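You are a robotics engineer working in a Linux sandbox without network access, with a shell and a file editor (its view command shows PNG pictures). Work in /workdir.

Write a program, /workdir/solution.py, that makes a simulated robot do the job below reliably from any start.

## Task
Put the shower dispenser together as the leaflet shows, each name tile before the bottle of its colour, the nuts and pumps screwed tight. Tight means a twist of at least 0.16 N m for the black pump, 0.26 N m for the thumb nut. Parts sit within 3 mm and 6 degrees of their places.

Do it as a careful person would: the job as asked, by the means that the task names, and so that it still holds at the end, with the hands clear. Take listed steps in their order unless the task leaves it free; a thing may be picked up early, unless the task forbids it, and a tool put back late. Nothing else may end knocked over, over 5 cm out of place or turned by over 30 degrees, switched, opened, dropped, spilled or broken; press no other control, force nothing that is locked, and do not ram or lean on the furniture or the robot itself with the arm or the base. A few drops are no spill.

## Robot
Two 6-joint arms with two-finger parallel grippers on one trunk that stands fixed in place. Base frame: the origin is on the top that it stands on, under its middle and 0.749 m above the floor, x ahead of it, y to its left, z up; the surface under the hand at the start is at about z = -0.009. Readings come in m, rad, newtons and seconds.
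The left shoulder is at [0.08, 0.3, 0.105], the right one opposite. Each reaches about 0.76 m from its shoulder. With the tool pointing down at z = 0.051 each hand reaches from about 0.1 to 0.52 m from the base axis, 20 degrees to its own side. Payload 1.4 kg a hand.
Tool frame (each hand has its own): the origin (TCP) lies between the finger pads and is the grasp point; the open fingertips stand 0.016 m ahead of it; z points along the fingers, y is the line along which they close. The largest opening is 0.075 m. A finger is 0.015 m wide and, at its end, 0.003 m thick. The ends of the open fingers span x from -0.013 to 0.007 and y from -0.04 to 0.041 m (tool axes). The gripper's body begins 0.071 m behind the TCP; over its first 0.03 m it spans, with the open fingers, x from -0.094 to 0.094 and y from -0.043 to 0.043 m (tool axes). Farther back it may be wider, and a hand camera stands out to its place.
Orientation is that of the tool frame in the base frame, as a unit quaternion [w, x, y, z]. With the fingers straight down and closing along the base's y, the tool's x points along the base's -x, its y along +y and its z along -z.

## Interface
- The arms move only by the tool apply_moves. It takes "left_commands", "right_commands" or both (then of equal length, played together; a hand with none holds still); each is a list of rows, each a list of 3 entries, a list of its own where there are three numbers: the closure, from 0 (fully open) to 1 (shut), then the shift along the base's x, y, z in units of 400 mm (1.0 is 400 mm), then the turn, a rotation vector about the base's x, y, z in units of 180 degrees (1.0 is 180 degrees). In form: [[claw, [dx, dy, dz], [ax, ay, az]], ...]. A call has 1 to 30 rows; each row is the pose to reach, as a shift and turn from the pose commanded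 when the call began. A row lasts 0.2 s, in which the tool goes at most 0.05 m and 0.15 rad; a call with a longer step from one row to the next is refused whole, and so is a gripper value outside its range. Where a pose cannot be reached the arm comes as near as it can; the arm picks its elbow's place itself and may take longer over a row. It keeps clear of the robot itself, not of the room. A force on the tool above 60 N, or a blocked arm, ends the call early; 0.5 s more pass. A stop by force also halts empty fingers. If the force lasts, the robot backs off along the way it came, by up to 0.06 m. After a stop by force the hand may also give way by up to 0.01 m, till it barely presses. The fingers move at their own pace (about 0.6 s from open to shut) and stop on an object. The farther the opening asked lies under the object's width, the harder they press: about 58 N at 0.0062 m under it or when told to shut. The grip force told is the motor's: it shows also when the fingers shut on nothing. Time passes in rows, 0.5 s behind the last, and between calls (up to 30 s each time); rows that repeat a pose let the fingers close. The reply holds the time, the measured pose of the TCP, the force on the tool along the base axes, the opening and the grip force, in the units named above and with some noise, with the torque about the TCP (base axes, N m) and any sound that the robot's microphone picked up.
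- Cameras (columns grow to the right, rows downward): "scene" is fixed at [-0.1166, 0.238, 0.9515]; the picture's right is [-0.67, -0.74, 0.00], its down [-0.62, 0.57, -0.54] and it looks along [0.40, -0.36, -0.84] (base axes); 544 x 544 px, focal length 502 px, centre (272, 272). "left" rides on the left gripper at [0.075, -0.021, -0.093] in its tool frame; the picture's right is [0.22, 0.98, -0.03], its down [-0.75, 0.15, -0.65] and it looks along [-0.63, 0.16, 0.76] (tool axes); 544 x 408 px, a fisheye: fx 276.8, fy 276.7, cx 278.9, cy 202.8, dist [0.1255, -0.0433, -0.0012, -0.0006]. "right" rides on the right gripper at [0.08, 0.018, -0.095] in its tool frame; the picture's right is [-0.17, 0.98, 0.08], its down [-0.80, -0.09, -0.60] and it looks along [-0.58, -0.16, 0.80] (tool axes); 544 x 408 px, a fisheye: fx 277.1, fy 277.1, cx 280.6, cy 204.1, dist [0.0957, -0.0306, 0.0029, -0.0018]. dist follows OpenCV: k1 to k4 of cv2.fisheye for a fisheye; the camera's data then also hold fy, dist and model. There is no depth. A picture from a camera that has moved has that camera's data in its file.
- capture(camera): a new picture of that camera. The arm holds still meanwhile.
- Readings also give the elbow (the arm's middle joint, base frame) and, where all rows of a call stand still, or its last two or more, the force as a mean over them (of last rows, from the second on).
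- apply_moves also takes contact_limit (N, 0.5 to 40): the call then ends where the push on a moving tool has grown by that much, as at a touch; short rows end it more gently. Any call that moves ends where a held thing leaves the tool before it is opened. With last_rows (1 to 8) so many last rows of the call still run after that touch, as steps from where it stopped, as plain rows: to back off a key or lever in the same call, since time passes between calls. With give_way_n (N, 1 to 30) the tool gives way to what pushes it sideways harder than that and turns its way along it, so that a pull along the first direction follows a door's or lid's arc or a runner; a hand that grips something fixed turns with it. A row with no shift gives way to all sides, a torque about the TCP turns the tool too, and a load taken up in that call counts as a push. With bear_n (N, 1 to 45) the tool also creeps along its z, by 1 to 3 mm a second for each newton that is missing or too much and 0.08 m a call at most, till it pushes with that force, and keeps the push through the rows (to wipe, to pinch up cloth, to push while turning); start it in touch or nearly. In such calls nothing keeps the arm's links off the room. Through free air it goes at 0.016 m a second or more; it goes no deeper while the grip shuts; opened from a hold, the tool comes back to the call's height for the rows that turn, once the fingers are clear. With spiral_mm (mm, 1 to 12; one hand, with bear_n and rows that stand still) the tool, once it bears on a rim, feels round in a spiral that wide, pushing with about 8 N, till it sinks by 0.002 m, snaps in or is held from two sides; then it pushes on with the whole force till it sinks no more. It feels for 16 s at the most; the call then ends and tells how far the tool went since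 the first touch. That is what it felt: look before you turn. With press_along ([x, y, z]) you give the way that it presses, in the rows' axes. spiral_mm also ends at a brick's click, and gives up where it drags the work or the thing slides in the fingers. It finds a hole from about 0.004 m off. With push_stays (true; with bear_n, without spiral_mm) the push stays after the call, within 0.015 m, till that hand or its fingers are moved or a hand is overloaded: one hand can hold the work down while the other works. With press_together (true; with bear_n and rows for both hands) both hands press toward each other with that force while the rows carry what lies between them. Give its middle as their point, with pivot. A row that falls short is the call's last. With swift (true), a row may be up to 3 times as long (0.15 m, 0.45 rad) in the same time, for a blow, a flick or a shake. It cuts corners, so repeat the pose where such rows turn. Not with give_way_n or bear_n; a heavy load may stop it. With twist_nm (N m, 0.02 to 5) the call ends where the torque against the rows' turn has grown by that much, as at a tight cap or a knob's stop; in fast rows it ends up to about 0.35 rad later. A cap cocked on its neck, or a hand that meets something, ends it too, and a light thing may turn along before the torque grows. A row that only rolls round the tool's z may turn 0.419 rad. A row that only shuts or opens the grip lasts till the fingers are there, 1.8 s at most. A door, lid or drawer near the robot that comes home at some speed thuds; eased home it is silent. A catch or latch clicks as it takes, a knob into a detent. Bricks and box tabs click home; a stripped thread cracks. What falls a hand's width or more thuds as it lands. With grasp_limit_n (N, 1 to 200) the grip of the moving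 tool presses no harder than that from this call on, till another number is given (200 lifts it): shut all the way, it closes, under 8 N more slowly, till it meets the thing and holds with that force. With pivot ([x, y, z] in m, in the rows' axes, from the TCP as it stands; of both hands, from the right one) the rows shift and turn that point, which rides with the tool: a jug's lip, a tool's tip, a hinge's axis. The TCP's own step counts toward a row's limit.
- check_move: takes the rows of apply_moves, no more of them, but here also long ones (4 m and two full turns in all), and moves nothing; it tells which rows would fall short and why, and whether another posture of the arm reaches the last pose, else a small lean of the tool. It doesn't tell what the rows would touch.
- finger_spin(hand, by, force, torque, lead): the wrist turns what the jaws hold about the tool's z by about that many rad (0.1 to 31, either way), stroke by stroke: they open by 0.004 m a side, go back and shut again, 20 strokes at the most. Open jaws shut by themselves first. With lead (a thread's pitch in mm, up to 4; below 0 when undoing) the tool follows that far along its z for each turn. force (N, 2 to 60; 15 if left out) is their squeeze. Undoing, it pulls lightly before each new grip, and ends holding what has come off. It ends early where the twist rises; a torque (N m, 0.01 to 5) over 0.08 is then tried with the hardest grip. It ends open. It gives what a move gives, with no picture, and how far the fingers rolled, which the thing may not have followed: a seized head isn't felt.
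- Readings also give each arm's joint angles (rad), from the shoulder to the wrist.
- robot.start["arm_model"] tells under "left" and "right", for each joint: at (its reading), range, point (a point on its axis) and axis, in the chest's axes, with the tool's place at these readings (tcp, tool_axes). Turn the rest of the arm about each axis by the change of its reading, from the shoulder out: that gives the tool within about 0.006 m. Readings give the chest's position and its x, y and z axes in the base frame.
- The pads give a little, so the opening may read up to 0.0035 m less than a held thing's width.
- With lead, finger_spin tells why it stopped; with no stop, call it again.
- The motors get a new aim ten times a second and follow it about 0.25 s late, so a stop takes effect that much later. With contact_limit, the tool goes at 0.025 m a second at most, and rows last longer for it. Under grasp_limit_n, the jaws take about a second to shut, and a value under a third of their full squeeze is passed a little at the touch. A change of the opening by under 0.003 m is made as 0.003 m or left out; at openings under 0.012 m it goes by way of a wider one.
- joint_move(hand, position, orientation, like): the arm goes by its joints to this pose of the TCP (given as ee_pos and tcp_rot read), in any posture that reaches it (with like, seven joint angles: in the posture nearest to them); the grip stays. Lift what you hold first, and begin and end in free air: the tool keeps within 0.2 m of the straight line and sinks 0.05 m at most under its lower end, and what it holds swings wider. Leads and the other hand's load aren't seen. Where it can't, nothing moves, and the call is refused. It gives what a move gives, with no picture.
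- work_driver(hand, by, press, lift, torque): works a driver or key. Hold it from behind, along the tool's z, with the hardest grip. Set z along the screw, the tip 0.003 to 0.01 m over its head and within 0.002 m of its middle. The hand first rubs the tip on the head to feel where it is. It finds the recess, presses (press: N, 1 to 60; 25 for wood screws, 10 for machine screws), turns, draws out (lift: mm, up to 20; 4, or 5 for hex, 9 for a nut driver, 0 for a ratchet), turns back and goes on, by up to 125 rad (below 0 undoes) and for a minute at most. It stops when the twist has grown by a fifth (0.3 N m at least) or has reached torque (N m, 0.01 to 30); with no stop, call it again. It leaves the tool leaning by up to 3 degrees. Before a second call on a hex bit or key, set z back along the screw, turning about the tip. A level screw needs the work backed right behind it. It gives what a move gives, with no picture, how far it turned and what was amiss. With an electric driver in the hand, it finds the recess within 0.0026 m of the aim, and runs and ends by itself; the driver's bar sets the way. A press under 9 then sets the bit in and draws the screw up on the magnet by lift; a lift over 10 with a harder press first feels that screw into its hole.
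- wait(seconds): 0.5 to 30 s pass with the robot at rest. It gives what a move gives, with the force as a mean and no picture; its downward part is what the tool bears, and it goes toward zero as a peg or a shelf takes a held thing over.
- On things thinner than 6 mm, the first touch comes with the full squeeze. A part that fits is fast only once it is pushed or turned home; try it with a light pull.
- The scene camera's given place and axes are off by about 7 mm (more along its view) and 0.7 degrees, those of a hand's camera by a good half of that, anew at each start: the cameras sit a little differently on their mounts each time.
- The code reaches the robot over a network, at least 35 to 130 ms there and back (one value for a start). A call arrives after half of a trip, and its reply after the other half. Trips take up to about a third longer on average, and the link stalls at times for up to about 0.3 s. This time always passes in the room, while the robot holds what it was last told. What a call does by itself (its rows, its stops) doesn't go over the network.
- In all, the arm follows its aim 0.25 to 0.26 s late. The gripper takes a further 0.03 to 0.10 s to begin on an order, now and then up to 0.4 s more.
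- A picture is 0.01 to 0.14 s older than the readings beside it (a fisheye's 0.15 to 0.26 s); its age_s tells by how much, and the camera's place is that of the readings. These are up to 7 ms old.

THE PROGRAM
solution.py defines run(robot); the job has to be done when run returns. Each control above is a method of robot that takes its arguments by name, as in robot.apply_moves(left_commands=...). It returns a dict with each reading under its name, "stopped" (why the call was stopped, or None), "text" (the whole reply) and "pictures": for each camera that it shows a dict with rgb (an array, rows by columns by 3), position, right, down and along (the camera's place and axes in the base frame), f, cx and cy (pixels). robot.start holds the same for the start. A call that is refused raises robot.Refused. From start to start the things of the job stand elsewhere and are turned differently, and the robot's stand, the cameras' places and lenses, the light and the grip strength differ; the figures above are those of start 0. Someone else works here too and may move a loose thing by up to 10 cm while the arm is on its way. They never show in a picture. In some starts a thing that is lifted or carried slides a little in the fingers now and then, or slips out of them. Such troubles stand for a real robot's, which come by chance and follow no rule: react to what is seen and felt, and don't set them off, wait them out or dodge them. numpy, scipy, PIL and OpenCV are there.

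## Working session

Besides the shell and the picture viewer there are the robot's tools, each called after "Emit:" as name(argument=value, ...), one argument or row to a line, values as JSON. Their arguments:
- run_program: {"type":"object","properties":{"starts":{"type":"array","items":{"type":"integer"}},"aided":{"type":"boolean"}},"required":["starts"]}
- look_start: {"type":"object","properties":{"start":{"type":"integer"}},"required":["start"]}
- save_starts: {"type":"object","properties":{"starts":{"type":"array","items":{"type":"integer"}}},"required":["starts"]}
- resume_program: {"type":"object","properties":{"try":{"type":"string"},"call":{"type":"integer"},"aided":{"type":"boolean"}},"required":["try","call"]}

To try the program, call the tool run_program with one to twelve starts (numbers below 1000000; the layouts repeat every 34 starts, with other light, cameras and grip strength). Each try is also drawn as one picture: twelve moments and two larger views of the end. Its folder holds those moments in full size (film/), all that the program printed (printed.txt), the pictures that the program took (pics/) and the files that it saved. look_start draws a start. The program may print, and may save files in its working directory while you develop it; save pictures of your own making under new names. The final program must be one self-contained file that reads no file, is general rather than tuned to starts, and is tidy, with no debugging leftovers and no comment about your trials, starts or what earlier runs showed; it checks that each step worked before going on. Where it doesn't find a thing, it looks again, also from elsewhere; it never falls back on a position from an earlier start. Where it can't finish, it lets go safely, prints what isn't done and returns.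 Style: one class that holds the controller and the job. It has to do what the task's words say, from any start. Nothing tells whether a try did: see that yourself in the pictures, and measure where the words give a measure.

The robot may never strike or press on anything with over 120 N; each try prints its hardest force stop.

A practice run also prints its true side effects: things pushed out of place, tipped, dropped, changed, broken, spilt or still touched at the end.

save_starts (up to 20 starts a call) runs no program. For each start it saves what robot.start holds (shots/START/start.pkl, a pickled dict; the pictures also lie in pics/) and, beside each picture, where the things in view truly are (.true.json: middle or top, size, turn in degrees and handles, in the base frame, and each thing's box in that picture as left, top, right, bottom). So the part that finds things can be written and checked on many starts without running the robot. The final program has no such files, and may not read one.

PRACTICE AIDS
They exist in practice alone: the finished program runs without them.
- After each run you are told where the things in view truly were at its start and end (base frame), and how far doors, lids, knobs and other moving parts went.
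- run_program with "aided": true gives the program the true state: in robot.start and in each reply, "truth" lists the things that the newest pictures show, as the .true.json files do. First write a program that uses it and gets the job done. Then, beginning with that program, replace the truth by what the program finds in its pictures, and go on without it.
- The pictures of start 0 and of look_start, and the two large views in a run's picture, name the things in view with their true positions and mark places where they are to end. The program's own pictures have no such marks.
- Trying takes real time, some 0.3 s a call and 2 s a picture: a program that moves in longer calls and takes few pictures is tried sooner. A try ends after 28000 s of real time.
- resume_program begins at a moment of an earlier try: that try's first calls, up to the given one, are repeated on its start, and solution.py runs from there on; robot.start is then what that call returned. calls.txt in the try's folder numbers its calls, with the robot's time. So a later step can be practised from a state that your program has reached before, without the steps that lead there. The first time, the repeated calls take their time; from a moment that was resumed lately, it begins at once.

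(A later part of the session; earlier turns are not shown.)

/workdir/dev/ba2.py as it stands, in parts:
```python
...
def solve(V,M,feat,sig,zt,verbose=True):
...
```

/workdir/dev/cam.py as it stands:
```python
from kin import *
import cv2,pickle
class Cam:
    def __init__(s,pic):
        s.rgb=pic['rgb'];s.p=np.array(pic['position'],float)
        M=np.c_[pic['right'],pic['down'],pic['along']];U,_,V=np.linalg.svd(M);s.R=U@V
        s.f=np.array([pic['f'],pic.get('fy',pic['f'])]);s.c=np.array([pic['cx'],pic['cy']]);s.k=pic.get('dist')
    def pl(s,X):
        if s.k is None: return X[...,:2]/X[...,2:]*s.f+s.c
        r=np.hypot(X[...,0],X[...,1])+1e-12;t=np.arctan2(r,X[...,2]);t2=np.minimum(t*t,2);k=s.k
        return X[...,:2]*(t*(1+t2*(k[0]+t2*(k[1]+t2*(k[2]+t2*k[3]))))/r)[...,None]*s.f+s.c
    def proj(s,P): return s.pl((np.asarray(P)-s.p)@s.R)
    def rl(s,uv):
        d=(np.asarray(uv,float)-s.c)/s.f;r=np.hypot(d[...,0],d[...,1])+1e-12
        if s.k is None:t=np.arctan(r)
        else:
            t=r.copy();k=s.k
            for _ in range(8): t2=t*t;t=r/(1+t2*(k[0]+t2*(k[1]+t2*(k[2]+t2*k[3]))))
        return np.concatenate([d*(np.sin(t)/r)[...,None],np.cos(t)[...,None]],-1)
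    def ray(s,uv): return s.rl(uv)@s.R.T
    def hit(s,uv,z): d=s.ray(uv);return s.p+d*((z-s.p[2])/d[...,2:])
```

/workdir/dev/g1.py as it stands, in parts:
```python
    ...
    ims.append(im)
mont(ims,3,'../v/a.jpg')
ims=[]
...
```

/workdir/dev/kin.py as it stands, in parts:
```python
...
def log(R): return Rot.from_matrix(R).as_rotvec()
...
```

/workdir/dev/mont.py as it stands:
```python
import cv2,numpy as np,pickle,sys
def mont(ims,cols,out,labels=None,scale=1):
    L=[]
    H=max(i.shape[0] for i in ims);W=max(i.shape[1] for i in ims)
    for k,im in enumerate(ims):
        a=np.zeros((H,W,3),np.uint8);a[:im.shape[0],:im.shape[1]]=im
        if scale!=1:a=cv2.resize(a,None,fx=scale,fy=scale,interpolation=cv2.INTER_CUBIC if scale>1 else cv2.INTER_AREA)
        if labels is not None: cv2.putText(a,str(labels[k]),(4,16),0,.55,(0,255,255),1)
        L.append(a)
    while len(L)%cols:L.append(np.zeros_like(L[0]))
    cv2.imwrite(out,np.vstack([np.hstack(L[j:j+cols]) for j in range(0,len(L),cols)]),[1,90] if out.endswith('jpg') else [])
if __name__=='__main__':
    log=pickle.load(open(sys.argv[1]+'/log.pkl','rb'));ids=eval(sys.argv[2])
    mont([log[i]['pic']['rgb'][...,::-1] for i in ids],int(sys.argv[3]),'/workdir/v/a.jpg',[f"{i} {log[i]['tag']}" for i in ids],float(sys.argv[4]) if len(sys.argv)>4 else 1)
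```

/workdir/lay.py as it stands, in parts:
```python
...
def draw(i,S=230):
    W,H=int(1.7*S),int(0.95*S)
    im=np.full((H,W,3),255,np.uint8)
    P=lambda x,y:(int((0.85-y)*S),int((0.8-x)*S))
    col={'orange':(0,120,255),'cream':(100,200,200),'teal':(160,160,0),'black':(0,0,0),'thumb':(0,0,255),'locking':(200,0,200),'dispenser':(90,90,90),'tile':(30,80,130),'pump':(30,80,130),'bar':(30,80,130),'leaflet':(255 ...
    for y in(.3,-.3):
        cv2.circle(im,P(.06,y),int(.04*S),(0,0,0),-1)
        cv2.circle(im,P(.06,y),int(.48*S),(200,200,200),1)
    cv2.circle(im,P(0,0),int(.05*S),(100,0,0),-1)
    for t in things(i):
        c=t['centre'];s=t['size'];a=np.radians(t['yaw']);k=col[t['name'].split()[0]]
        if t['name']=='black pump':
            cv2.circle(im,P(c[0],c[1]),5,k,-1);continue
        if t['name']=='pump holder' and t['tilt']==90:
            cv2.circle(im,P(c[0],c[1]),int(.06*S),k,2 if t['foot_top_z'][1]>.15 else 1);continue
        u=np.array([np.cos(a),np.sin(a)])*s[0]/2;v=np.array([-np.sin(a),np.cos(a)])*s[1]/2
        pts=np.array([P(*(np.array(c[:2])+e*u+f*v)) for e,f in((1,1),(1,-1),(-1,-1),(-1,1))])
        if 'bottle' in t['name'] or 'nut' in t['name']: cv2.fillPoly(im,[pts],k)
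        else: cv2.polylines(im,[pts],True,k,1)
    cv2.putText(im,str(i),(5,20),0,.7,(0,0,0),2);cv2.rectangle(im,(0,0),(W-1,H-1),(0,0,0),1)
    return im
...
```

View /workdir/v/b.jpg

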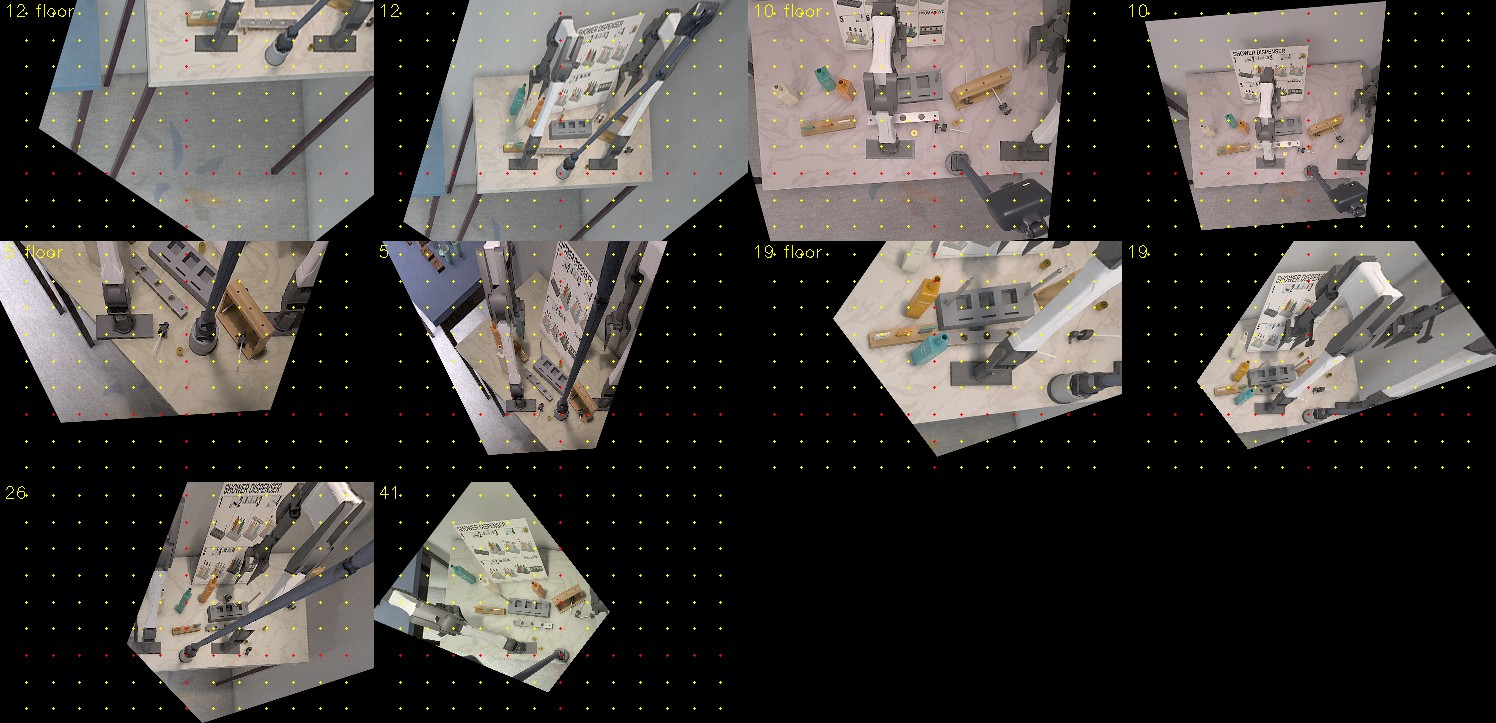

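```bash
cd /workdir
mkdir -p src && cat > src/00_geometry.py <<'E'
"""Assemble the shower dispenser with two soft arms and their hand cameras.

The arms first look over the table and calibrate their joints and cameras on its
pattern. Parts are found and followed by fitting their outlines to the pictures.
Each part is then taken, carried and fitted in the order of the leaflet: bottles,
locking bar, thumb nuts, pumps, name tiles.

Poses are 4 x 4 matrices in the base frame; units are m, rad, N and s.
"""
import itertools
from types import SimpleNamespace as Record

import cv2
import numpy as np
from scipy.spatial.transform import Rotation

X, Y, Z = np.eye(3)
DEG = np.pi / 180


# ---------------------------------------------------------------- geometry

def length(v):
    return np.sqrt(np.sum(np.square(v), axis=-1))


def unit(v):
    return v / (length(v)[..., None] + 1e-12)


def dot(a, b):
    return np.sum(a * b, axis=-1)


def shift(x=0.0, y=0.0, z=0.0):
    """Translation; the arguments may be arrays."""
    offset = np.stack(np.broadcast_arrays(x, y, z), -1)
    pose = np.tile(np.eye(4), offset.shape[:-1] + (1, 1))
    pose[..., :3, 3] = offset
    return pose


def turn(axis, angle):
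    """Rotation about the axis "x", "y" or "z"; the angle may be an array."""
    i, j = {"x": (1, 2), "y": (2, 0), "z": (0, 1)}[axis]
    pose = np.tile(np.eye(4), np.shape(angle) + (1, 1))
    pose[..., i, i] = pose[..., j, j] = np.cos(angle)
    pose[..., j, i] = np.sin(angle)
    pose[..., i, j] = -np.sin(angle)
    return pose


def invert(pose):
    return np.linalg.inv(pose)


def apply(pose, points):
    """Points (n x 3) carried by one pose or by a stack of poses."""
    return points @ pose[..., :3, :3].swapaxes(-1, -2) + pose[..., None, :3, 3]


def nudge(pose, step):
    """The pose shifted by step[:3] and turned about its origin by step[3:]."""
    result = pose.copy()
    result[:3, 3] += step[:3]
    result[:3, :3] = Rotation.from_rotvec(step[3:]).as_matrix() @ pose[:3, :3]
    return result


def gap(start, end):
    """The step for nudge that leads from one pose to another."""
    spin = Rotation.from_matrix(end[:3, :3] @ start[:3, :3].T).as_rotvec()
    return np.r_[end[:3, 3] - start[:3, 3], spin]


def yaw_of(pose):
    return np.arctan2(pose[1, 0], pose[0, 0])


def grid(*axes):
    """Every combination of the given values, one flat array for each axis."""
    return [a.ravel() for a in np.meshgrid(*axes, indexing="ij")]
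E
cat > src/10_arm.py <<'E'
# ---------------------------------------------------------------- the arms
# Joint angles q: swing, shoulder, elbow, wrist pitch, wrist yaw, roll.
# side is 1 for the left arm and -1 for the right one.

UPPER_ARM, FOREARM, WRIST, ELBOW_BEND = 0.264, 0.2522, 0.074, 0.2402
TCP_FROM_WRIST = np.array([0.044, 0.0, 0.1663])
FULL_OPENING = 0.075
# How far a joint's command must lead it to overcome its friction.
DEAD_BAND = np.array([0.55, 1.2, 1.25, 1.4, 1.0, 0.95]) * DEG
# Expected value and spread of what is calibrated: six joint offsets, four
# flexes under weight, three plays, and the camera's shift and turn on its mount.
TRIM_MEAN = np.r_[np.zeros(6), np.array([0.035, 0.03, 0.18, 0.2, 0.11, 0.05, 0.2]) * DEG, np.zeros(6)]
TRIM_SPREAD = np.r_[np.array([0.5, 0.6, 1, 1, 1.5, 3.5, 0.015, 0.03, 0.08, 0.1, 0.04, 0.08, 0.12]) * DEG,
                    0.005, 0.003, 0.005, np.full(3, 0.3 * DEG)]


def arm_base(side):
    return np.array([0.06, 0.3 * side, 0.105])


def linkage(side, q):
    """A point on each joint's axis, these axes, and the tool's pose."""
    swing, shoulder, elbow, pitch, yaw, roll = np.moveaxis(np.asarray(q, float), -1, 0)
    plane = turn("z", swing)
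    out, across = plane[..., :3, 0], plane[..., :3, 1]
    points = [arm_base(side) + 0 * out, arm_base(side) + 0.02 * out]
    for size, angle in ((UPPER_ARM, shoulder), (FOREARM, shoulder + elbow - ELBOW_BEND),
                        (WRIST, shoulder + elbow + pitch)):
        points.append(points[-1] + size * (np.sin(angle)[..., None] * out + np.cos(angle)[..., None] * Z))
    wrist = plane @ turn("y", shoulder + elbow + pitch)
    tool = wrist @ turn("x", yaw) @ turn("z", roll)
    tool[..., :3, 3] = points[-1] + tool[..., :3, :3] @ TCP_FROM_WRIST
    axes = [plane[..., :3, 2], across, across, across, wrist[..., :3, 0], tool[..., :3, 2]]
    return np.stack(points + points[-1:], -2), np.stack(axes, -2), tool


def tool_pose(side, q):
    return linkage(side, q)[2]


def joint_angles(side, tool):
    """Inverse kinematics, elbow up; NaN where the pose is too far away."""
    wrist = tool[..., :3, 3] - tool[..., :3, :3] @ TCP_FROM_WRIST - arm_base(side)
    swing = np.arctan2(wrist[..., 1], wrist[..., 0])
    local = turn("z", -swing) @ tool
    slope = np.arctan2(local[..., 0, 2], local[..., 2, 2]) % (2 * np.pi)
    out = length(wrist[..., :2]) - 0.02 - WRIST * np.sin(slope)
    up = wrist[..., 2] - WRIST * np.cos(slope)
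    cosine = (out ** 2 + up ** 2 - UPPER_ARM ** 2 - FOREARM ** 2) / (2 * UPPER_ARM * FOREARM)
    bend = np.arccos(np.where(np.abs(cosine) <= 1, cosine, np.nan))
    shoulder = np.arctan2(out, up) - np.arctan2(FOREARM * np.sin(bend), UPPER_ARM + FOREARM * cosine)
    return np.stack([swing, shoulder, bend + ELBOW_BEND, slope - shoulder - bend - ELBOW_BEND,
                     -np.arcsin(np.clip(local[..., 1, 2], -1, 1)),
                     np.arctan2(local[..., 1, 0], local[..., 1, 1])], -1)


def jacobian(side, q, point):
    """Shift (rows 0-2) and turn (rows 3-5) of a point of the hand for each joint."""
    points, axes, _ = linkage(side, q)
    return np.r_[np.cross(axes, point - points).T, axes.T]


def error_terms(side, q, heading):
    """Matrix from the joint trims to the true joint angles less the readings."""
    points, axes, tool = linkage(side, q)
    masses = ((1.47, points[1:3].mean(0)), (0.98, points[2:4].mean(0)), (0.47, points[4]),
              (0.4, points[4] + 0.036 * tool[:3, 2]), (0.7, points[4] + tool[:3, :3] @ [0.005, 0, 0.07]))
    load = np.zeros(6)
    for link, (mass, centre) in enumerate(masses, 2):
        load[:link] -= 9.81 * mass * dot(axes, np.cross(centre - points, Z))[:link]
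    play = np.diag([-heading, 0, 0, np.tanh(load[3] / 0.1), np.tanh(load[4] / 0.1), 0])
    return np.c_[np.eye(6), np.diag(load)[:, 1:5], play[:, [0, 3, 4]]]


def finger_balls(opening):
    """Balls (x, y, z, radius) that fill the two fingers, in the tool frame."""
    rows = ((0.0135, 0.0025, (-0.009, 0.002)), (0.006, 0.003, (-0.016, -0.008, 0.002)),
            (-0.003, 0.0035, (-0.022, -0.011, 0.001)), (-0.013, 0.0045, (-0.03, -0.015, 0)),
            (-0.025, 0.006, (-0.039, -0.02, -0.002)), (-0.039, 0.009, (-0.049, -0.027, -0.005)),
            (-0.057, 0.013, (-0.07, -0.05, -0.028, -0.008)), (-0.068, 0.009, (-0.092,)))
    return np.array([(x, sign * (opening / 2 + radius), z, radius)
                     for sign in (1, -1) for z, radius, places in rows for x in places])


def hand_balls(side, opening):
    """Balls that fill the fingers, the gripper's body and its camera."""
    plate = [(x, y, -0.084, 0.014) for x in (-0.083, -0.058, -0.033, -0.008) for y in (-0.03, 0, 0.03)]
    motor = [(-0.044, 0, z, 0.033) for z in (-0.11, -0.14, -0.175)]
    stalk = [(x, -0.2 * x * side, -0.122, 0.012) for x in (0, 0.025, 0.05)]
    return np.r_[finger_balls(opening), plate, motor, stalk, [(0.087, -0.017 * side, -0.108, 0.024)]]


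def link_balls(points, axes):
    """Balls that fill the arm from the shoulder to the wrist, in the base frame."""
    shoulder, elbow, knuckle, wrist = (points[..., i, :] for i in range(1, 5))
    crown = elbow + 0.06 * unit(np.cross(knuckle - elbow, axes[..., 1, :]))
    centres = ([shoulder + k * (elbow - shoulder) for k in (0.3, 0.53, 0.76, 1)]
               + [crown + k * (knuckle - crown) for k in (0.15, 0.36, 0.57, 0.78, 1)]
               + [wrist + 0.07 * unit(np.cross(wrist - knuckle, axes[..., 1, :]))])
    centres = np.stack(centres, -2)
    radii = np.array([0.042, 0.042, 0.042, 0.055, 0.055, 0.04, 0.04, 0.04, 0.045, 0.042])
    return np.concatenate([centres, np.broadcast_to(radii[:, None], centres.shape[:-1] + (1,))], -1)
E
cat > src/20_shapes.py <<'E'
# ---------------------------------------------------------------- shapes
# A piece is a pair (solids, edges).
# A solid is a row: centre, half sizes, 1 for a cylinder along z or 0 for a box.
# An edge sample is a row: point, tangent (anticlockwise round its face), normal of
# its face, normal of the face beyond, rounding radius, and the colour weights by
# which the inside stands out from the outside (zero if that isn't known).

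ANY, DARK, LIGHT, YELLOW = (0, 0, 0), (-0.58, -0.58, -0.58), (0.58, 0.58, 0.58), (0.7, 0.35, -1.05)


def edge_rows(points, tangent, face, beyond, rounding, contrast):
    columns = [np.broadcast_to(c, points.shape) for c in (points, tangent, face, beyond)]
    return np.c_[np.hstack(columns), np.full(len(points), rounding), np.broadcast_to(contrast, points.shape)]


def line(start, end, face, beyond, step, rounding=0.0, contrast=ANY):
    start, end = np.asarray(start, float), np.asarray(end, float)
    count = max(1, round(length(end - start) / step))
    points = start + (np.arange(count)[:, None] + 0.5) / count * (end - start)
    return edge_rows(points, unit(end - start), face, beyond, rounding, contrast)


def rim(centre, radius, facing=1, contrast=DARK, flat=True, count=16):
    """A circle that faces up or down: a hole in a face (flat) or a cylinder's end."""
    radial = turn("z", np.arange(count) * 2 * np.pi / count)[:, :3, 0]
    return np.zeros((0, 7)), edge_rows(centre + radius * radial, np.cross(facing * Z, radial), facing * Z,
                                       facing * Z if flat else radial, 0, contrast)


def recess(centre, size_x, size_y, step, contrast=DARK):
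    """The rim of a rectangular recess in a face that looks up."""
    corners = centre + np.array([(1, 1, 0), (-1, 1, 0), (-1, -1, 0), (1, -1, 0)]) * [size_x / 2, size_y / 2, 0]
    return np.zeros((0, 7)), np.vstack([line(corners[i - 1], corners[i], Z, Z, step, 0, contrast) for i in range(4)])


def box(centre, size, step, rounding=0.0, contrast=ANY):
    half = np.array(size) / 2
    edges = []
    for face, beyond in itertools.permutations([X, Y, Z, -X, -Y, -Z], 2):
        along = np.cross(face, beyond) * (half - rounding)
        if along.any():
            middle = centre + (face + beyond) * (half - rounding)
            edges.append(line(middle - along, middle + along, face, beyond, step, rounding, contrast))
    return np.array([[*centre, *half, 0]]), np.vstack(edges)


def cylinder(x, y, bottom, top, radius, step, contrast=ANY, ends=(1, -1), count=16):
    low, high = np.array([x, y, bottom]), np.array([x, y, top])
    edges = [line(a, b, 0 * Z, 0 * Z, step, radius, contrast) for a, b in ((low, high), (high, low))]
    edges += [rim(high if end > 0 else low, radius, end, contrast, False, count)[1] for end in ends]
    return np.array([[*(low + high) / 2, radius, radius, (top - bottom) / 2, 1]]), np.vstack(edges)


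def make_shape(pieces, scale=1.0):
    solids, edges = (np.vstack(rows) for rows in zip(*pieces))
    solids[:, :6] *= scale
    edges[:, [0, 1, 2, 12]] *= scale
    return Record(solids=solids, edges=edges, low=(solids[:, :3] - solids[:, 3:6]).min(0),
                  high=(solids[:, :3] + solids[:, 3:6]).max(0))


def distance_to(shape, points):
    """Signed distance of points (in the shape's frame) from the shape."""
    nearest = np.full(len(points), np.inf)
    for solid in shape.solids:
        outside = np.abs(points - solid[:3]) - solid[3:6]
        if solid[6]:
            outside = np.c_[length(points[:, :2] - solid[:2]) - solid[3], outside[:, 2]]
        nearest = np.minimum(nearest, length(np.maximum(outside, 0)) + np.minimum(outside.max(1), 0))
    return nearest


def hidden_by(shape, pose, eye, points, margin):
    """Which points the shape, grown by the margin, hides from the eye."""
    origin = (eye - pose[:3, 3]) @ pose[:3, :3] - shape.solids[:, :3]
    ray = ((points - eye) @ pose[:3, :3] + 1e-9)[:, None]
    half = np.maximum(shape.solids[:, 3:6] + margin, 1e-4)
    middle, spread = -origin / ray, np.abs(half / ray)
    enter, leave = (middle - spread).max(-1), (middle + spread).min(-1)
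    square = dot(ray[..., :2], ray[..., :2])
    middle = -dot(ray[..., :2], origin[:, :2]) / square
    spread = middle ** 2 - (dot(origin[:, :2], origin[:, :2]) - half[:, 0] ** 2) / square
    spread = np.where(shape.solids[:, 6] > 0, np.sqrt(np.maximum(spread, 0)), np.inf)
    enter, leave = np.maximum(enter, middle - spread), np.minimum(leave, middle + spread)
    return ((enter < leave) & (leave > 0) & ((leave if margin > 0 else enter) < 1)).any(1)
E
cat > src/30_vision.py <<'E'
# ---------------------------------------------------------------- pictures

def make_view(picture):
    """A picture with its lens and its camera's pose as the robot reads it."""
    pose = shift(*picture["position"])
    left, _, right = np.linalg.svd(np.c_[picture["right"], picture["down"], picture["along"]])
    pose[:3, :3] = left @ right
    return Record(rgb=np.asarray(picture["rgb"], np.uint8), pose=pose, tones=None,
                  focal=np.array([picture["f"], picture["fy"]]),
                  centre=np.array([picture["cx"], picture["cy"]]), bend=np.r_[picture["dist"][::-1], 1])


def project(view, points):
    local = (points - view.pose[:3, 3]) @ view.pose[:3, :3]
    aside = length(local[..., :2]) + 1e-12
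    angle = np.arctan2(aside, local[..., 2])
    radius = angle * np.polyval(view.bend, np.minimum(angle ** 2, 2))
    return local[..., :2] * (radius / aside)[..., None] * view.focal + view.centre


def sample(image, pixels, mode=cv2.INTER_LINEAR):
    """The image at an array of pixel positions; zero outside it."""
    if not pixels.size:
        return np.zeros(pixels.shape[:-1] + image.shape[2:], image.dtype)
    values = cv2.remap(image, pixels.astype(np.float32).reshape(len(pixels), -1, 2), None, mode)
    return values.reshape(pixels.shape[:-1] + image.shape[2:])


def tones(view):
    """The picture in logarithms, where contrast hardly depends on the light."""
    if view.tones is None:
        view.tones = np.log(cv2.GaussianBlur(view.rgb.astype(np.float32), (0, 0), 0.6) + 20)
    return view.tones


def free_mask(view, tool, opening):
    """Non-zero where the picture shows neither the hand nor its own border."""
    mask = np.zeros(view.rgb.shape[:2], np.uint8)
    mask[3:-3, 3:-3] = 1
    rows, columns = np.indices(mask.shape)
    mask[np.hypot(columns - view.centre[0], rows - view.centre[1]) > 1.1 * view.focal[0]] = 0
    sections = ((0.017, -0.013, 0.004), (-0.018, -0.04, 0.008), (-0.06, -0.1, 0.024), (-0.08, -0.1, 0.024))
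    hulls = [[(x, sign * (opening / 2 + y), z) for z, back, thick in pair for x in (back, 0.005) for y in (0, thick)]
             for sign in (1, -1) for pair in zip(sections, sections[1:])]
    hulls.append(list(itertools.product((-0.1, 0.005), (-0.06, 0, 0.06), (-0.06, -0.2))))
    for hull in hulls:
        outline = cv2.convexHull(project(view, apply(tool, np.array(hull))).round().astype(np.int32))
        cv2.fillConvexPoly(mask, outline, 0)
    return cv2.erode(mask, np.ones((7, 7), np.uint8))


def in_sight(view, points, blockers=()):
    """Which points the view shows, given things (shape, pose) that may hide them."""
    seen = sample(view.free, project(view, points), cv2.INTER_NEAREST) > 0
    for shape, pose in blockers:
        if seen.any():
            seen[seen] = ~hidden_by(shape, pose, view.pose[:3, 3], points[seen], 0.0015)
    return seen


def outline(view, shape, pose, blockers=()):
    """The shape's visible edge points, their outward normals in the picture and their contrasts."""
    eye = (view.pose[:3, 3] - pose[:3, 3]) @ pose[:3, :3]
    points, tangent, face, beyond, rounding, contrast = np.split(shape.edges, [3, 6, 9, 12, 13], 1)
    toward = unit(eye - points)
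    outward = np.cross(tangent, toward)
    crease = (dot(beyond, toward) > 0) & (dot(beyond, face) < 0.5)
    seen = (dot(face, toward) >= 0) & (length(outward) > 0.3) & ~(crease & (rounding[:, 0] > 0))
    seen &= ~(crease & ((dot(beyond, toward) > dot(face, toward)) | contrast.any(1)))
    outward = unit(outward)
    local = points + rounding * outward
    world = apply(pose, local)
    seen[seen] = in_sight(view, world[seen], blockers)
    seen[seen] = ~hidden_by(shape, pose, view.pose[:3, 3], world[seen], -0.0018)
    pixels = project(view, world[seen])
    along = unit(project(view, apply(pose, local[seen] + 1e-4 * tangent[seen])) - pixels)
    return Record(view=view, points=local[seen], pixels=pixels, along=along,
                  normals=along[:, ::-1] * [-1, 1], contrast=contrast[seen], index=np.flatnonzero(seen))


def edge_strength(trace, offsets):
    """For each edge point, how much the picture looks like that edge at offsets along its normal."""
    steps = np.r_[offsets[0] - 1, offsets[0] - 0.5, offsets, offsets[-1] + 0.5, offsets[-1] + 1]
    pixels = trace.pixels[:, None] + steps[:, None] * trace.normals[:, None]
    lanes = [sample(tones(trace.view), pixels + k * trace.along[:, None]) for k in (-1.5, 0, 1.5)]
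    profile = sum(lanes) / 3
    across = profile[:, :-4] - profile[:, 4:]
    lengthwise = length(lanes[0] - lanes[2])[:, 2:-2] / 1.5
    strength = np.where(trace.contrast.any(1)[:, None], dot(across, trace.contrast[:, None]), length(across))
    free = sample(trace.view.free, pixels[:, 2:-2], cv2.INTER_NEAREST)
    return np.maximum(strength - lengthwise, 0) * free


def edge_candidates(trace, reach, keep=3):
    """Offsets (px) and weights of the best few edges near each edge point."""
    offsets = np.arange(-np.ceil(reach), np.ceil(reach) + 0.1, 0.5)
    strength = edge_strength(trace, offsets)
    before, at, after = strength[:, :-2], strength[:, 1:-1], strength[:, 2:]
    peaks = np.where((at > before) & (at >= after) & (np.minimum(before, after) > 0), at, 0)
    places = offsets[1:-1] + 0.25 * (after - before) / np.maximum(2 * at - before - after, 1e-6) * (peaks > 0)
    best = np.argsort(-peaks, 1)[:, :keep]
    peaks = np.take_along_axis(peaks, best, 1)
    weights = peaks ** 2 / (peaks ** 2 + 0.06 ** 2) * np.sqrt(peaks / (peaks[:, :1] + 1e-9))
    return np.take_along_axis(places, best, 1), weights


def agreement(trace):
    """For each edge point, from 0 to 1, how well an edge in the picture bears it out."""
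    places, weights = edge_candidates(trace, 3)
    return (weights * np.exp(-(places / 1.3) ** 2)).max(1)


def fit_outline(views, shape, pose, spread, reaches, blockers=()):
    """Move the shape until its outline lies on edges of the pictures.

    spread (6 x n) spans the likely steps from the given pose; reaches (m) says how
    far to look for edges in each round. Returns the pose, the share of the outline
    that was found, and the number of edge points in sight.
    """
    moved = np.zeros(spread.shape[1])
    start = pose
    for reach in reaches:
        traces = [t for t in (outline(v, shape, pose, blockers) for v in views) if len(t.points) > 3]
        for trace in traces:
            world = apply(pose, trace.points)
            trace.reach = max(2.0, reach * trace.view.focal[0] / length(world - trace.view.pose[:3, 3]).mean())
            trace.places, trace.weights = edge_candidates(trace, trace.reach)
            slope = np.stack([dot(project(trace.view, world + 1e-4 * axis) - trace.pixels, trace.normals)
                              for axis in (X, Y, Z)], 1) / 1e-4
            trace.slope = np.c_[slope, np.cross(world - pose[:3, 3], slope)] @ spread
            trace.reach = np.full((len(world), 1), trace.reach)
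        if not traces:
            return start, 0.0, 0
        slope, places, weights, span = (np.vstack([getattr(t, name) for t in traces])
                                        for name in ("slope", "places", "weights", "reach"))
        step = np.zeros_like(moved)
        for share in (0.7, 0.5, 0.35, 0.25, 0.25):
            width = np.maximum(share * span, 0.7)
            pull = weights * np.exp(-0.5 * ((places - (slope @ step)[:, None]) / width) ** 2)
            pull /= (pull.sum(1, keepdims=True) + 0.3) * width ** 2
            step = np.linalg.solve(slope.T @ (slope * pull.sum(1)[:, None]) + np.eye(len(step)),
                                   slope.T @ dot(pull, places) - moved)
        moved += step
        pose = nudge(start, spread @ moved)
    found = np.concatenate([agreement(outline(v, shape, pose, blockers)) for v in views] + [[]])
    return pose, found.sum() / max(len(found), 1), len(found)
E
cat > dev/core.py <<'E'
import os
os.environ.setdefault('OPENBLAS_NUM_THREADS','1')
import glob,pickle,sys,time,json
for _f in sorted(glob.glob('/workdir/src/[0-4]*.py')): exec(compile(open(_f).read(),_f,'exec'))
from mont import mont
np.set_printoptions(precision=3,suppress=True,linewidth=170)
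def gam(im,g=.7): return (255*(im/255.)**g).astype(np.uint8)
def overlay(view,items,size=400,pad=12,blockers=(),box_=None):
    tr=[outline(view,s,p,blockers) for s,p in items]
    P=np.vstack([t.pixels for t in tr]+[np.zeros((0,2))])
    if box_ is not None: lo,hi=np.array(box_[0],float),np.array(box_[1],float)
    elif len(P)<2: lo,hi=np.zeros(2),np.array([544.,408])
    else: lo,hi=P.min(0)-pad,P.max(0)+pad
    k=size/max(hi-lo);c=(lo+hi)/2
    M=np.array([[k,0,size/2-k*c[0]],[0,k,size/2-k*c[1]]])
    im=gam(cv2.warpAffine(np.ascontiguousarray(view.rgb[...,::-1]),M,(size,size),flags=cv2.INTER_CUBIC))
    for t in tr:
        for p,a in zip(t.pixels,agreement(t)): cv2.circle(im,tuple(np.round((k*p+M[:,2])*4).astype(int)),5,(0,int(255*a),int(255*(1-a))),-1,cv2.LINE_AA,2)
    return im
E
cat > dev/meas0.py <<'E'
from core import *
def load(run):
    L=[l for l in pickle.load(open(f'/workdir/runs/005_start{run}/log.pkl','rb')) if l['tag']=='cal']
    V,M,cnt=pickle.load(open(f'/workdir/runs/005_start{run}/m3.pkl','rb'));out=[];T={}
    for l,v,c in zip(L,V,cnt):
        for t in l['truth']: T[t['name'],tuple(t['centre'])]=t
        if c<60: continue
        w=make_view(l['pic']);w.pose[:3,3]=v['tcp'];w.pose[:3,:3]=v['tcR'];tool=shift(*v['tp']);tool[:3,:3]=v['tR']
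        w.free=free_mask(w,tool,.075);out.append(w)
    return out,list(T.values())
if __name__=='__main__':
    V,T=load(33);s=.308/.3;zt=-.00655
    def plane(name,z,ext,res,n=1):
        t=[t for t in T if t['name']==name][0];pose=shift(*t['centre'][:2],zt)@turn('z',t['yaw']*DEG)
        x,y=np.meshgrid(np.arange(-ext[0],ext[0],res),np.arange(ext[1],-ext[1],-res));P=apply(pose,s*np.stack([x,y,0*x+z],-1))
        A=[];
        for v in V:
            uv=project(v,P);m=sample(v.free,uv,0)>0
            if m.mean()>.3: A.append(np.where(m[...,None],sample(v.rgb,uv).astype(np.float32),np.nan))
        im=gam(np.nan_to_num(np.nanmean(A,0))[...,::-1]).copy()
        for u in range(-20,21):
            for w in range(-10,11): cv2.circle(im,(round((u*.01+ext[0])/res),round((ext[1]-w*.01)/res)),1,(0,255,255) if u%5 and w%5 else (0,0,255),-1)
        return im
    cv2.imwrite('../v/a.png',np.vstack([plane('dispenser stand',.02,(.16,.07),.00025),plane('locking bar',.019,(.16,.03),.00025),plane('tile holder',.016,(.16,.04),.00025)]))
E
cd dev; python3 meas0.py
```

```text
(no output)
```

View /workdir/v/a.png

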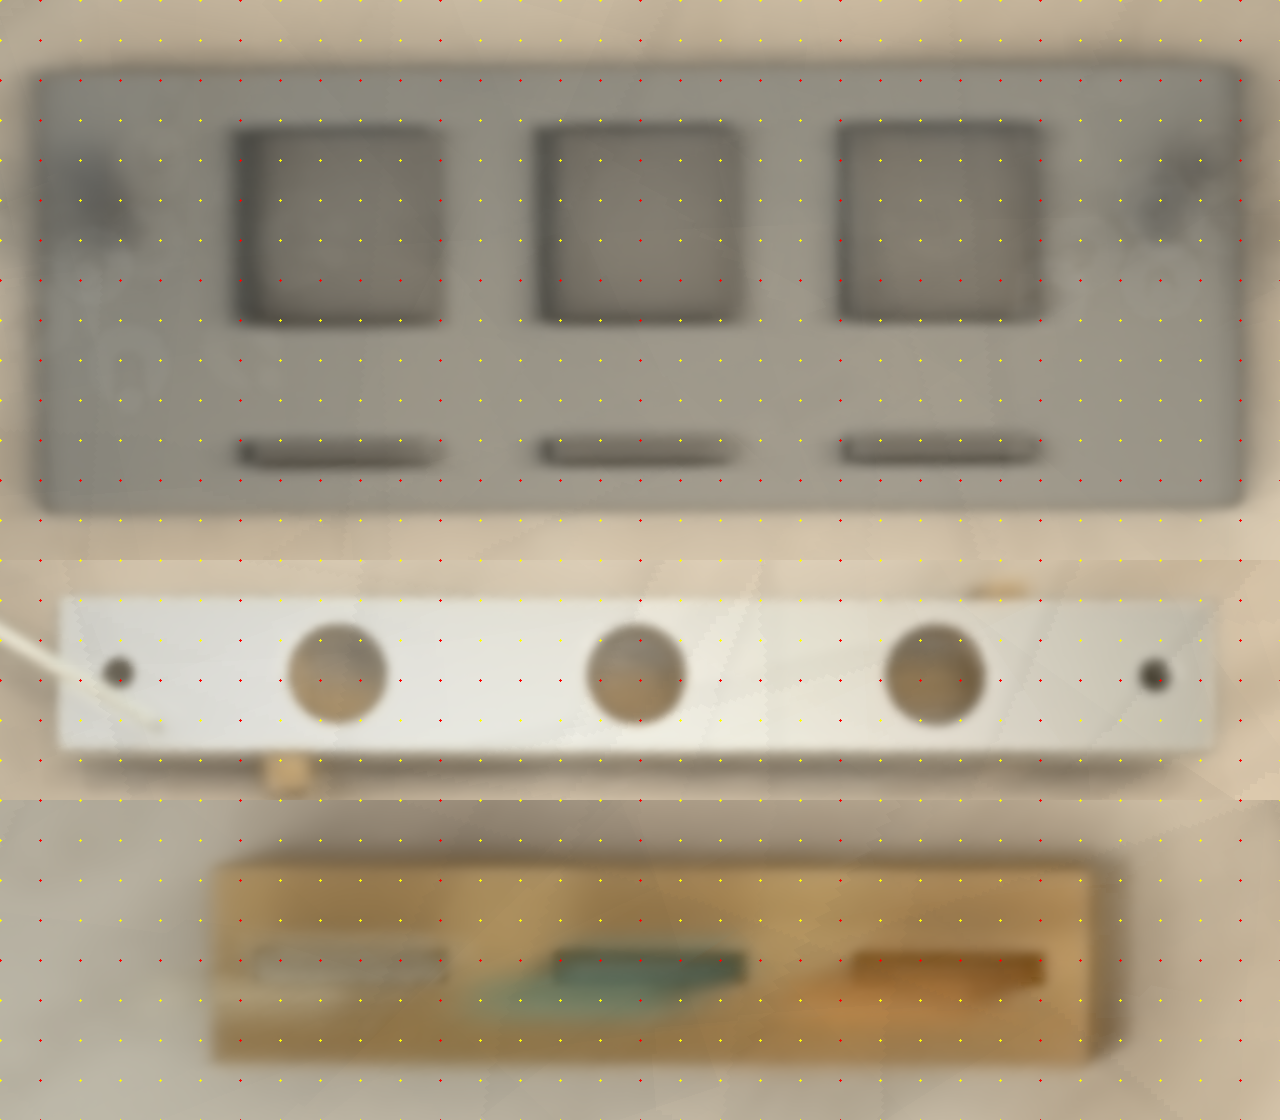

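```bash
cd /workdir/dev && cat > meas1.py <<'E'
from meas0 import *
def pfit(f,p0,inst,free=(0,1,5),reaches=(.008,.005,.003,.002,.002,.002),sig=.002):
    names=list(p0);p=np.array([p0[k] for k in names]);pi=p.copy()
    mk=lambda p,s:make_shape(f(**dict(zip(names,p))),s)
    sp=np.diag([.004,.004,.004,.05,.05,.05])[:,free]
    for I in inst: I['pose']=fit_outline(I['V'],mk(p,I['s']),I['pose'],sp,[.008,.004])[0]
    for r in reaches:
        n=len(p);N=n+len(free)*len(inst);H=np.eye(N)*1e2;H[:n,:n]=np.eye(n)/sig**2;g=np.zeros(N);g[:n]=(pi-p)/sig**2
        for k,I in enumerate(inst):
            S=mk(p,I['s']);D=[mk(p+1e-7*np.eye(n)[j],I['s']).edges-S.edges for j in range(n)];pose=I['pose']
            for v in I['V']:
                t=outline(v,S,pose)
                if len(t.points)<5: continue
                W=apply(pose,t.points);rp=max(2,r*277/length(W-v.pose[:3,3]).mean());pl,w=edge_candidates(t,rp)
                sl=np.stack([dot(project(v,W+1e-4*a)-t.pixels,t.normals) for a in(X,Y,Z)],1)/1e-4
                out=unit(t.points-S.edges[t.index,:3])
                J=np.zeros((len(W),N))
                for j in range(n): J[:,j]=dot(sl@pose[:3,:3],D[j][t.index,:3]+out*D[j][t.index,12:13])/1e-7
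                J[:,n+k*len(free):n+(k+1)*len(free)]=np.c_[sl,np.cross(W-pose[:3,3],sl)][:,free]
                w=w*np.exp(-.5*(pl/(rp*.4))**2);w/=w.sum(1,keepdims=True)+.3
                H+=J.T@(J*w.sum(1)[:,None]);g+=J.T@dot(w,pl)
        d=np.linalg.solve(H,g);p=p+d[:n]
        for k,I in enumerate(inst): I['pose']=nudge(I['pose'],np.eye(6)[:,free]@d[n+k*len(free):n+(k+1)*len(free)])
    print(f.__name__,{k:round(1000*float(v),1) for k,v in zip(names,p)})
    ims=[]
    for I in inst:
        S=mk(p,I['s']);v=max(I['V'],key=lambda v:len(outline(v,S,I['pose']).points)/length(v.pose[:3,3]-I['pose'][:3,3]))
        ims.append(overlay(v,[(S,I['pose'])]))
    return ims
def stand(L,W,H,pk,py,sy,sl,sw,pitch,px,pr,ph,sr,sh):
    P=[box((0,0,H/2),(L,W,H),.0091)]
    for i in(-1,0,1): P+=[recess(np.array([i*pitch,py,H]),pk,pk,.0085),recess(np.array([i*pitch,sy,H]),sl,sw,.008)]
    for i in(-1,1): P+=[cylinder(i*px,py,H,ph,pr,.01,ends=()),cylinder(i*px,py,ph,sh,sr,.008,ends=(1,),count=6),rim(np.array([i*px,py,ph]),pr,1,ANY,False,8)]
    return P
def bottle(w,h,ro,nr,top,ir):
    return [box((0,0,h/2),(w,w,h),.0062,ro),cylinder(0,0,h,top,nr,.0052,ends=(1,)),rim(np.array([0,0,top]),ir)]
def bar(L,W,pitch,r,px,r2):
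    return [box((0,0,.003),(L,W,.006),.01)]+[rim(np.array([i*pitch,0,.006]),r,1,ANY) for i in(-1,0,1)]+[rim(np.array([i*px,0,.006]),r2,count=8) for i in(-1,1)]
def nut(r,h,ir): return [cylinder(0,0,0,h,r,.005,YELLOW),rim(np.array([0,0,h]),ir,count=8)]
if __name__=='__main__':
    R={run:(load(run),s,zt) for run,s,zt in((33,.308/.3,-.00655),(16,.283/.3,-.0082),(3,.315/.3,-.006))}
    def inst(key,z=None):
        return [dict(V=V,s=s,pose=shift(*t['centre'][:2],zt if z is None else t['foot_top_z'][0])@turn('z',t['yaw']*DEG)) for (V,T),s,zt in R.values() for t in T if key in t['name']]
    ims=pfit(stand,dict(L=.3,W=.11,H=.02,pk=.05,py=.016,sy=-.04,sl=.048,sw=.008,pitch=.075,px=.13,pr=.007,ph=.113,sr=.003,sh=.13),inst('stand'))
    ims+=pfit(bottle,dict(w=.048,h=.106,ro=.004,nr=.011,top=.132,ir=.008),inst('teal bottle')+inst('orange bottle'))[::2]
    ims+=pfit(bar,dict(L=.29,W=.038,pitch=.075,r=.0125,px=.13,r2=.004),inst('locking',1),(0,1,2,5))[:1]
    ims+=pfit(nut,dict(r=.013,h=.015,ir=.003),inst('nut'))[:1]
    mont(ims,4,'../v/a.jpg')
E
time python3 meas1.py
```

```text
stand {'L': 299.2, 'W': 109.8, 'H': 27.2, 'pk': 49.3, 'py': 16.0, 'sy': -40.0, 'sl': 47.1, 'sw': 7.1, 'pitch': 74.9, 'px': 129.7, 'pr': 6.7, 'ph': 113.5, 'sr': 2.6, 'sh': 129.2}
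bottle {'w': 46.6, 'h': 104.5, 'ro': 3.6, 'nr': 7.2, 'top': 132.2, 'ir': 7.0}
bar {'L': 289.4, 'W': 37.7, 'pitch': 74.9, 'r': 12.0, 'px': 129.9, 'r2': 3.2}
nut {'r': 11.6, 'h': 14.2, 'ir': 2.7}
real	0m12.496s
user	0m11.455s
sys	0m0.996s
```

View /workdir/v/a.jpg

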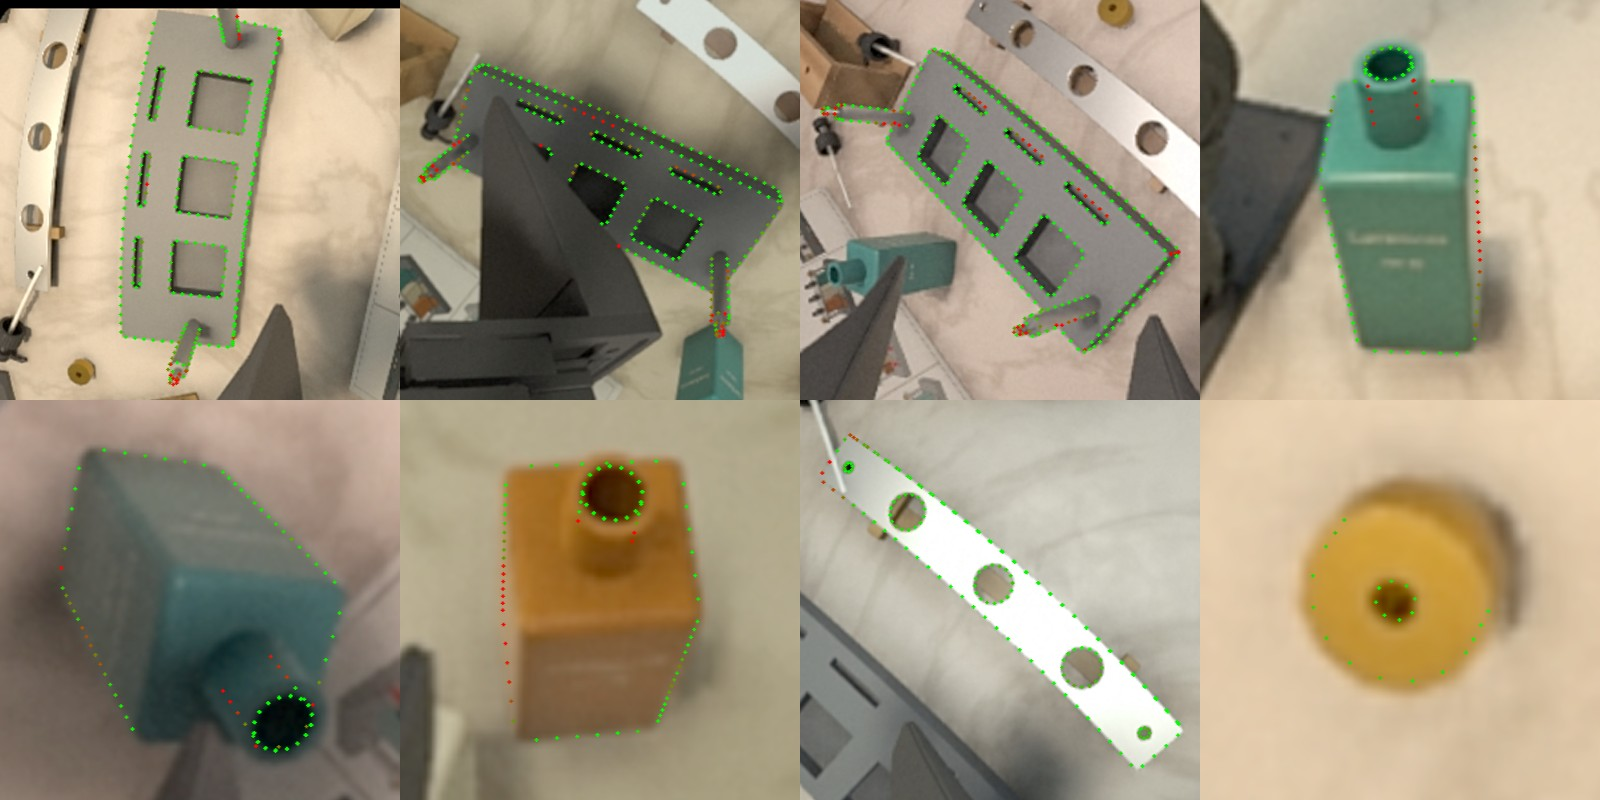

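```bash
cd /workdir && python3 - <<'E'
import re
p='src/20_shapes.py';s=open(p).read()
a=s.index("    return np.zeros((0, 7)), edge_rows(centre + radius");b=s.index("def recess")
s=s[:a]+'''    points, face, tangent = centre + radius * radial, facing * Z, np.cross(facing * Z, radial)
    edges = edge_rows(points, tangent, face, face if flat else radial, 0, contrast)
    if not flat:
        edges = np.r_[edges, edge_rows(points, -tangent, radial, face, 0, contrast)]
    return np.zeros((0, 7)), edges


'''+s[b:]
open(p,'w').write(s)
p='src/30_vision.py';s=open(p).read()
a=s.index("def tones");b=s.index("def free_mask")
s=s[:a]+s[b:]
s=s.replace('''Record(rgb=np.asarray(picture["rgb"], np.uint8), pose=pose, tones=None,''','''Record(rgb=cv2.GaussianBlur(np.asarray(picture["rgb"], np.uint8), (0, 0), 0.6), pose=pose,''')
s=s.replace('''    lanes = [sample(tones(trace.view), pixels + k * trace.along[:, None]) for k in (-1.5, 0, 1.5)]
    profile = sum(lanes) / 3
''','''    lanes = np.array([sample(trace.view.rgb, pixels + k * trace.along[:, None]) for k in (-1.5, 0, 1.5)], np.float32)
    lanes /= lanes.mean((0, 2), keepdims=True) + 20
    profile = lanes.mean(0)
''')
open(p,'w').write(s)
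E
cd dev; cat > meas2.py <<'E'
from meas1 import *
import cam
L=pickle.load(open('../runs/004_start0/log.pkl','rb'))
ims=[]
for i,a,b in((14,(176,156),(424,154)),(15,(168,17),(327,221))):
    c=cam.Cam(L[i]['pic']);A=c.hit(a,0.001);B=c.hit(b,0.027);u=unit(B-A);n=unit(np.cross(u,c.p-A));k=length(B-A)/.131;print(k)
    x,y=np.meshgrid(np.arange(-.01,.14,.000125),np.arange(-.03,.03,.000125))
    im=gam(cv2.remap(c.rgb[...,::-1],c.proj(A+k*(x[...,None]*u+y[...,None]*n)).astype(np.float32),None,cv2.INTER_CUBIC),.5)
    for p in range(0,1200,40):
        for q in range(0,480,40): cv2.circle(im,(p,q),1,(0,255,255) if p%80 or q%80 else (0,0,255),-1)
    ims.append(im)
cv2.imwrite('../v/a.jpg',np.vstack(ims))
E
python3 meas2.py; sed -i 's/cylinder(0,0,h,top,nr,.0052,ends=(1,))/cylinder(0,0,h,top,nr,.0052,ends=())/; s/H=.02,/H=.027,/; s#../v/a.jpg#../v/b.jpg#' meas1.py; python3 meas1.py
```

```text
1.1289213285302335
1.1043602964872528
stand {'L': 299.3, 'W': 109.8, 'H': 27.5, 'pk': 49.7, 'py': 16.0, 'sy': -39.9, 'sl': 47.5, 'sw': 7.4, 'pitch': 74.9, 'px': 129.7, 'pr': 6.8, 'ph': 113.8, 'sr': 2.5, 'sh': 129.9}
bottle {'w': 46.9, 'h': 104.9, 'ro': 3.4, 'nr': 10.4, 'top': 132.6, 'ir': 7.5}
bar {'L': 289.0, 'W': 37.3, 'pitch': 74.9, 'r': 12.3, 'px': 129.8, 'r2': 3.6}
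nut {'r': 12.2, 'h': 14.2, 'ir': 2.9}
```

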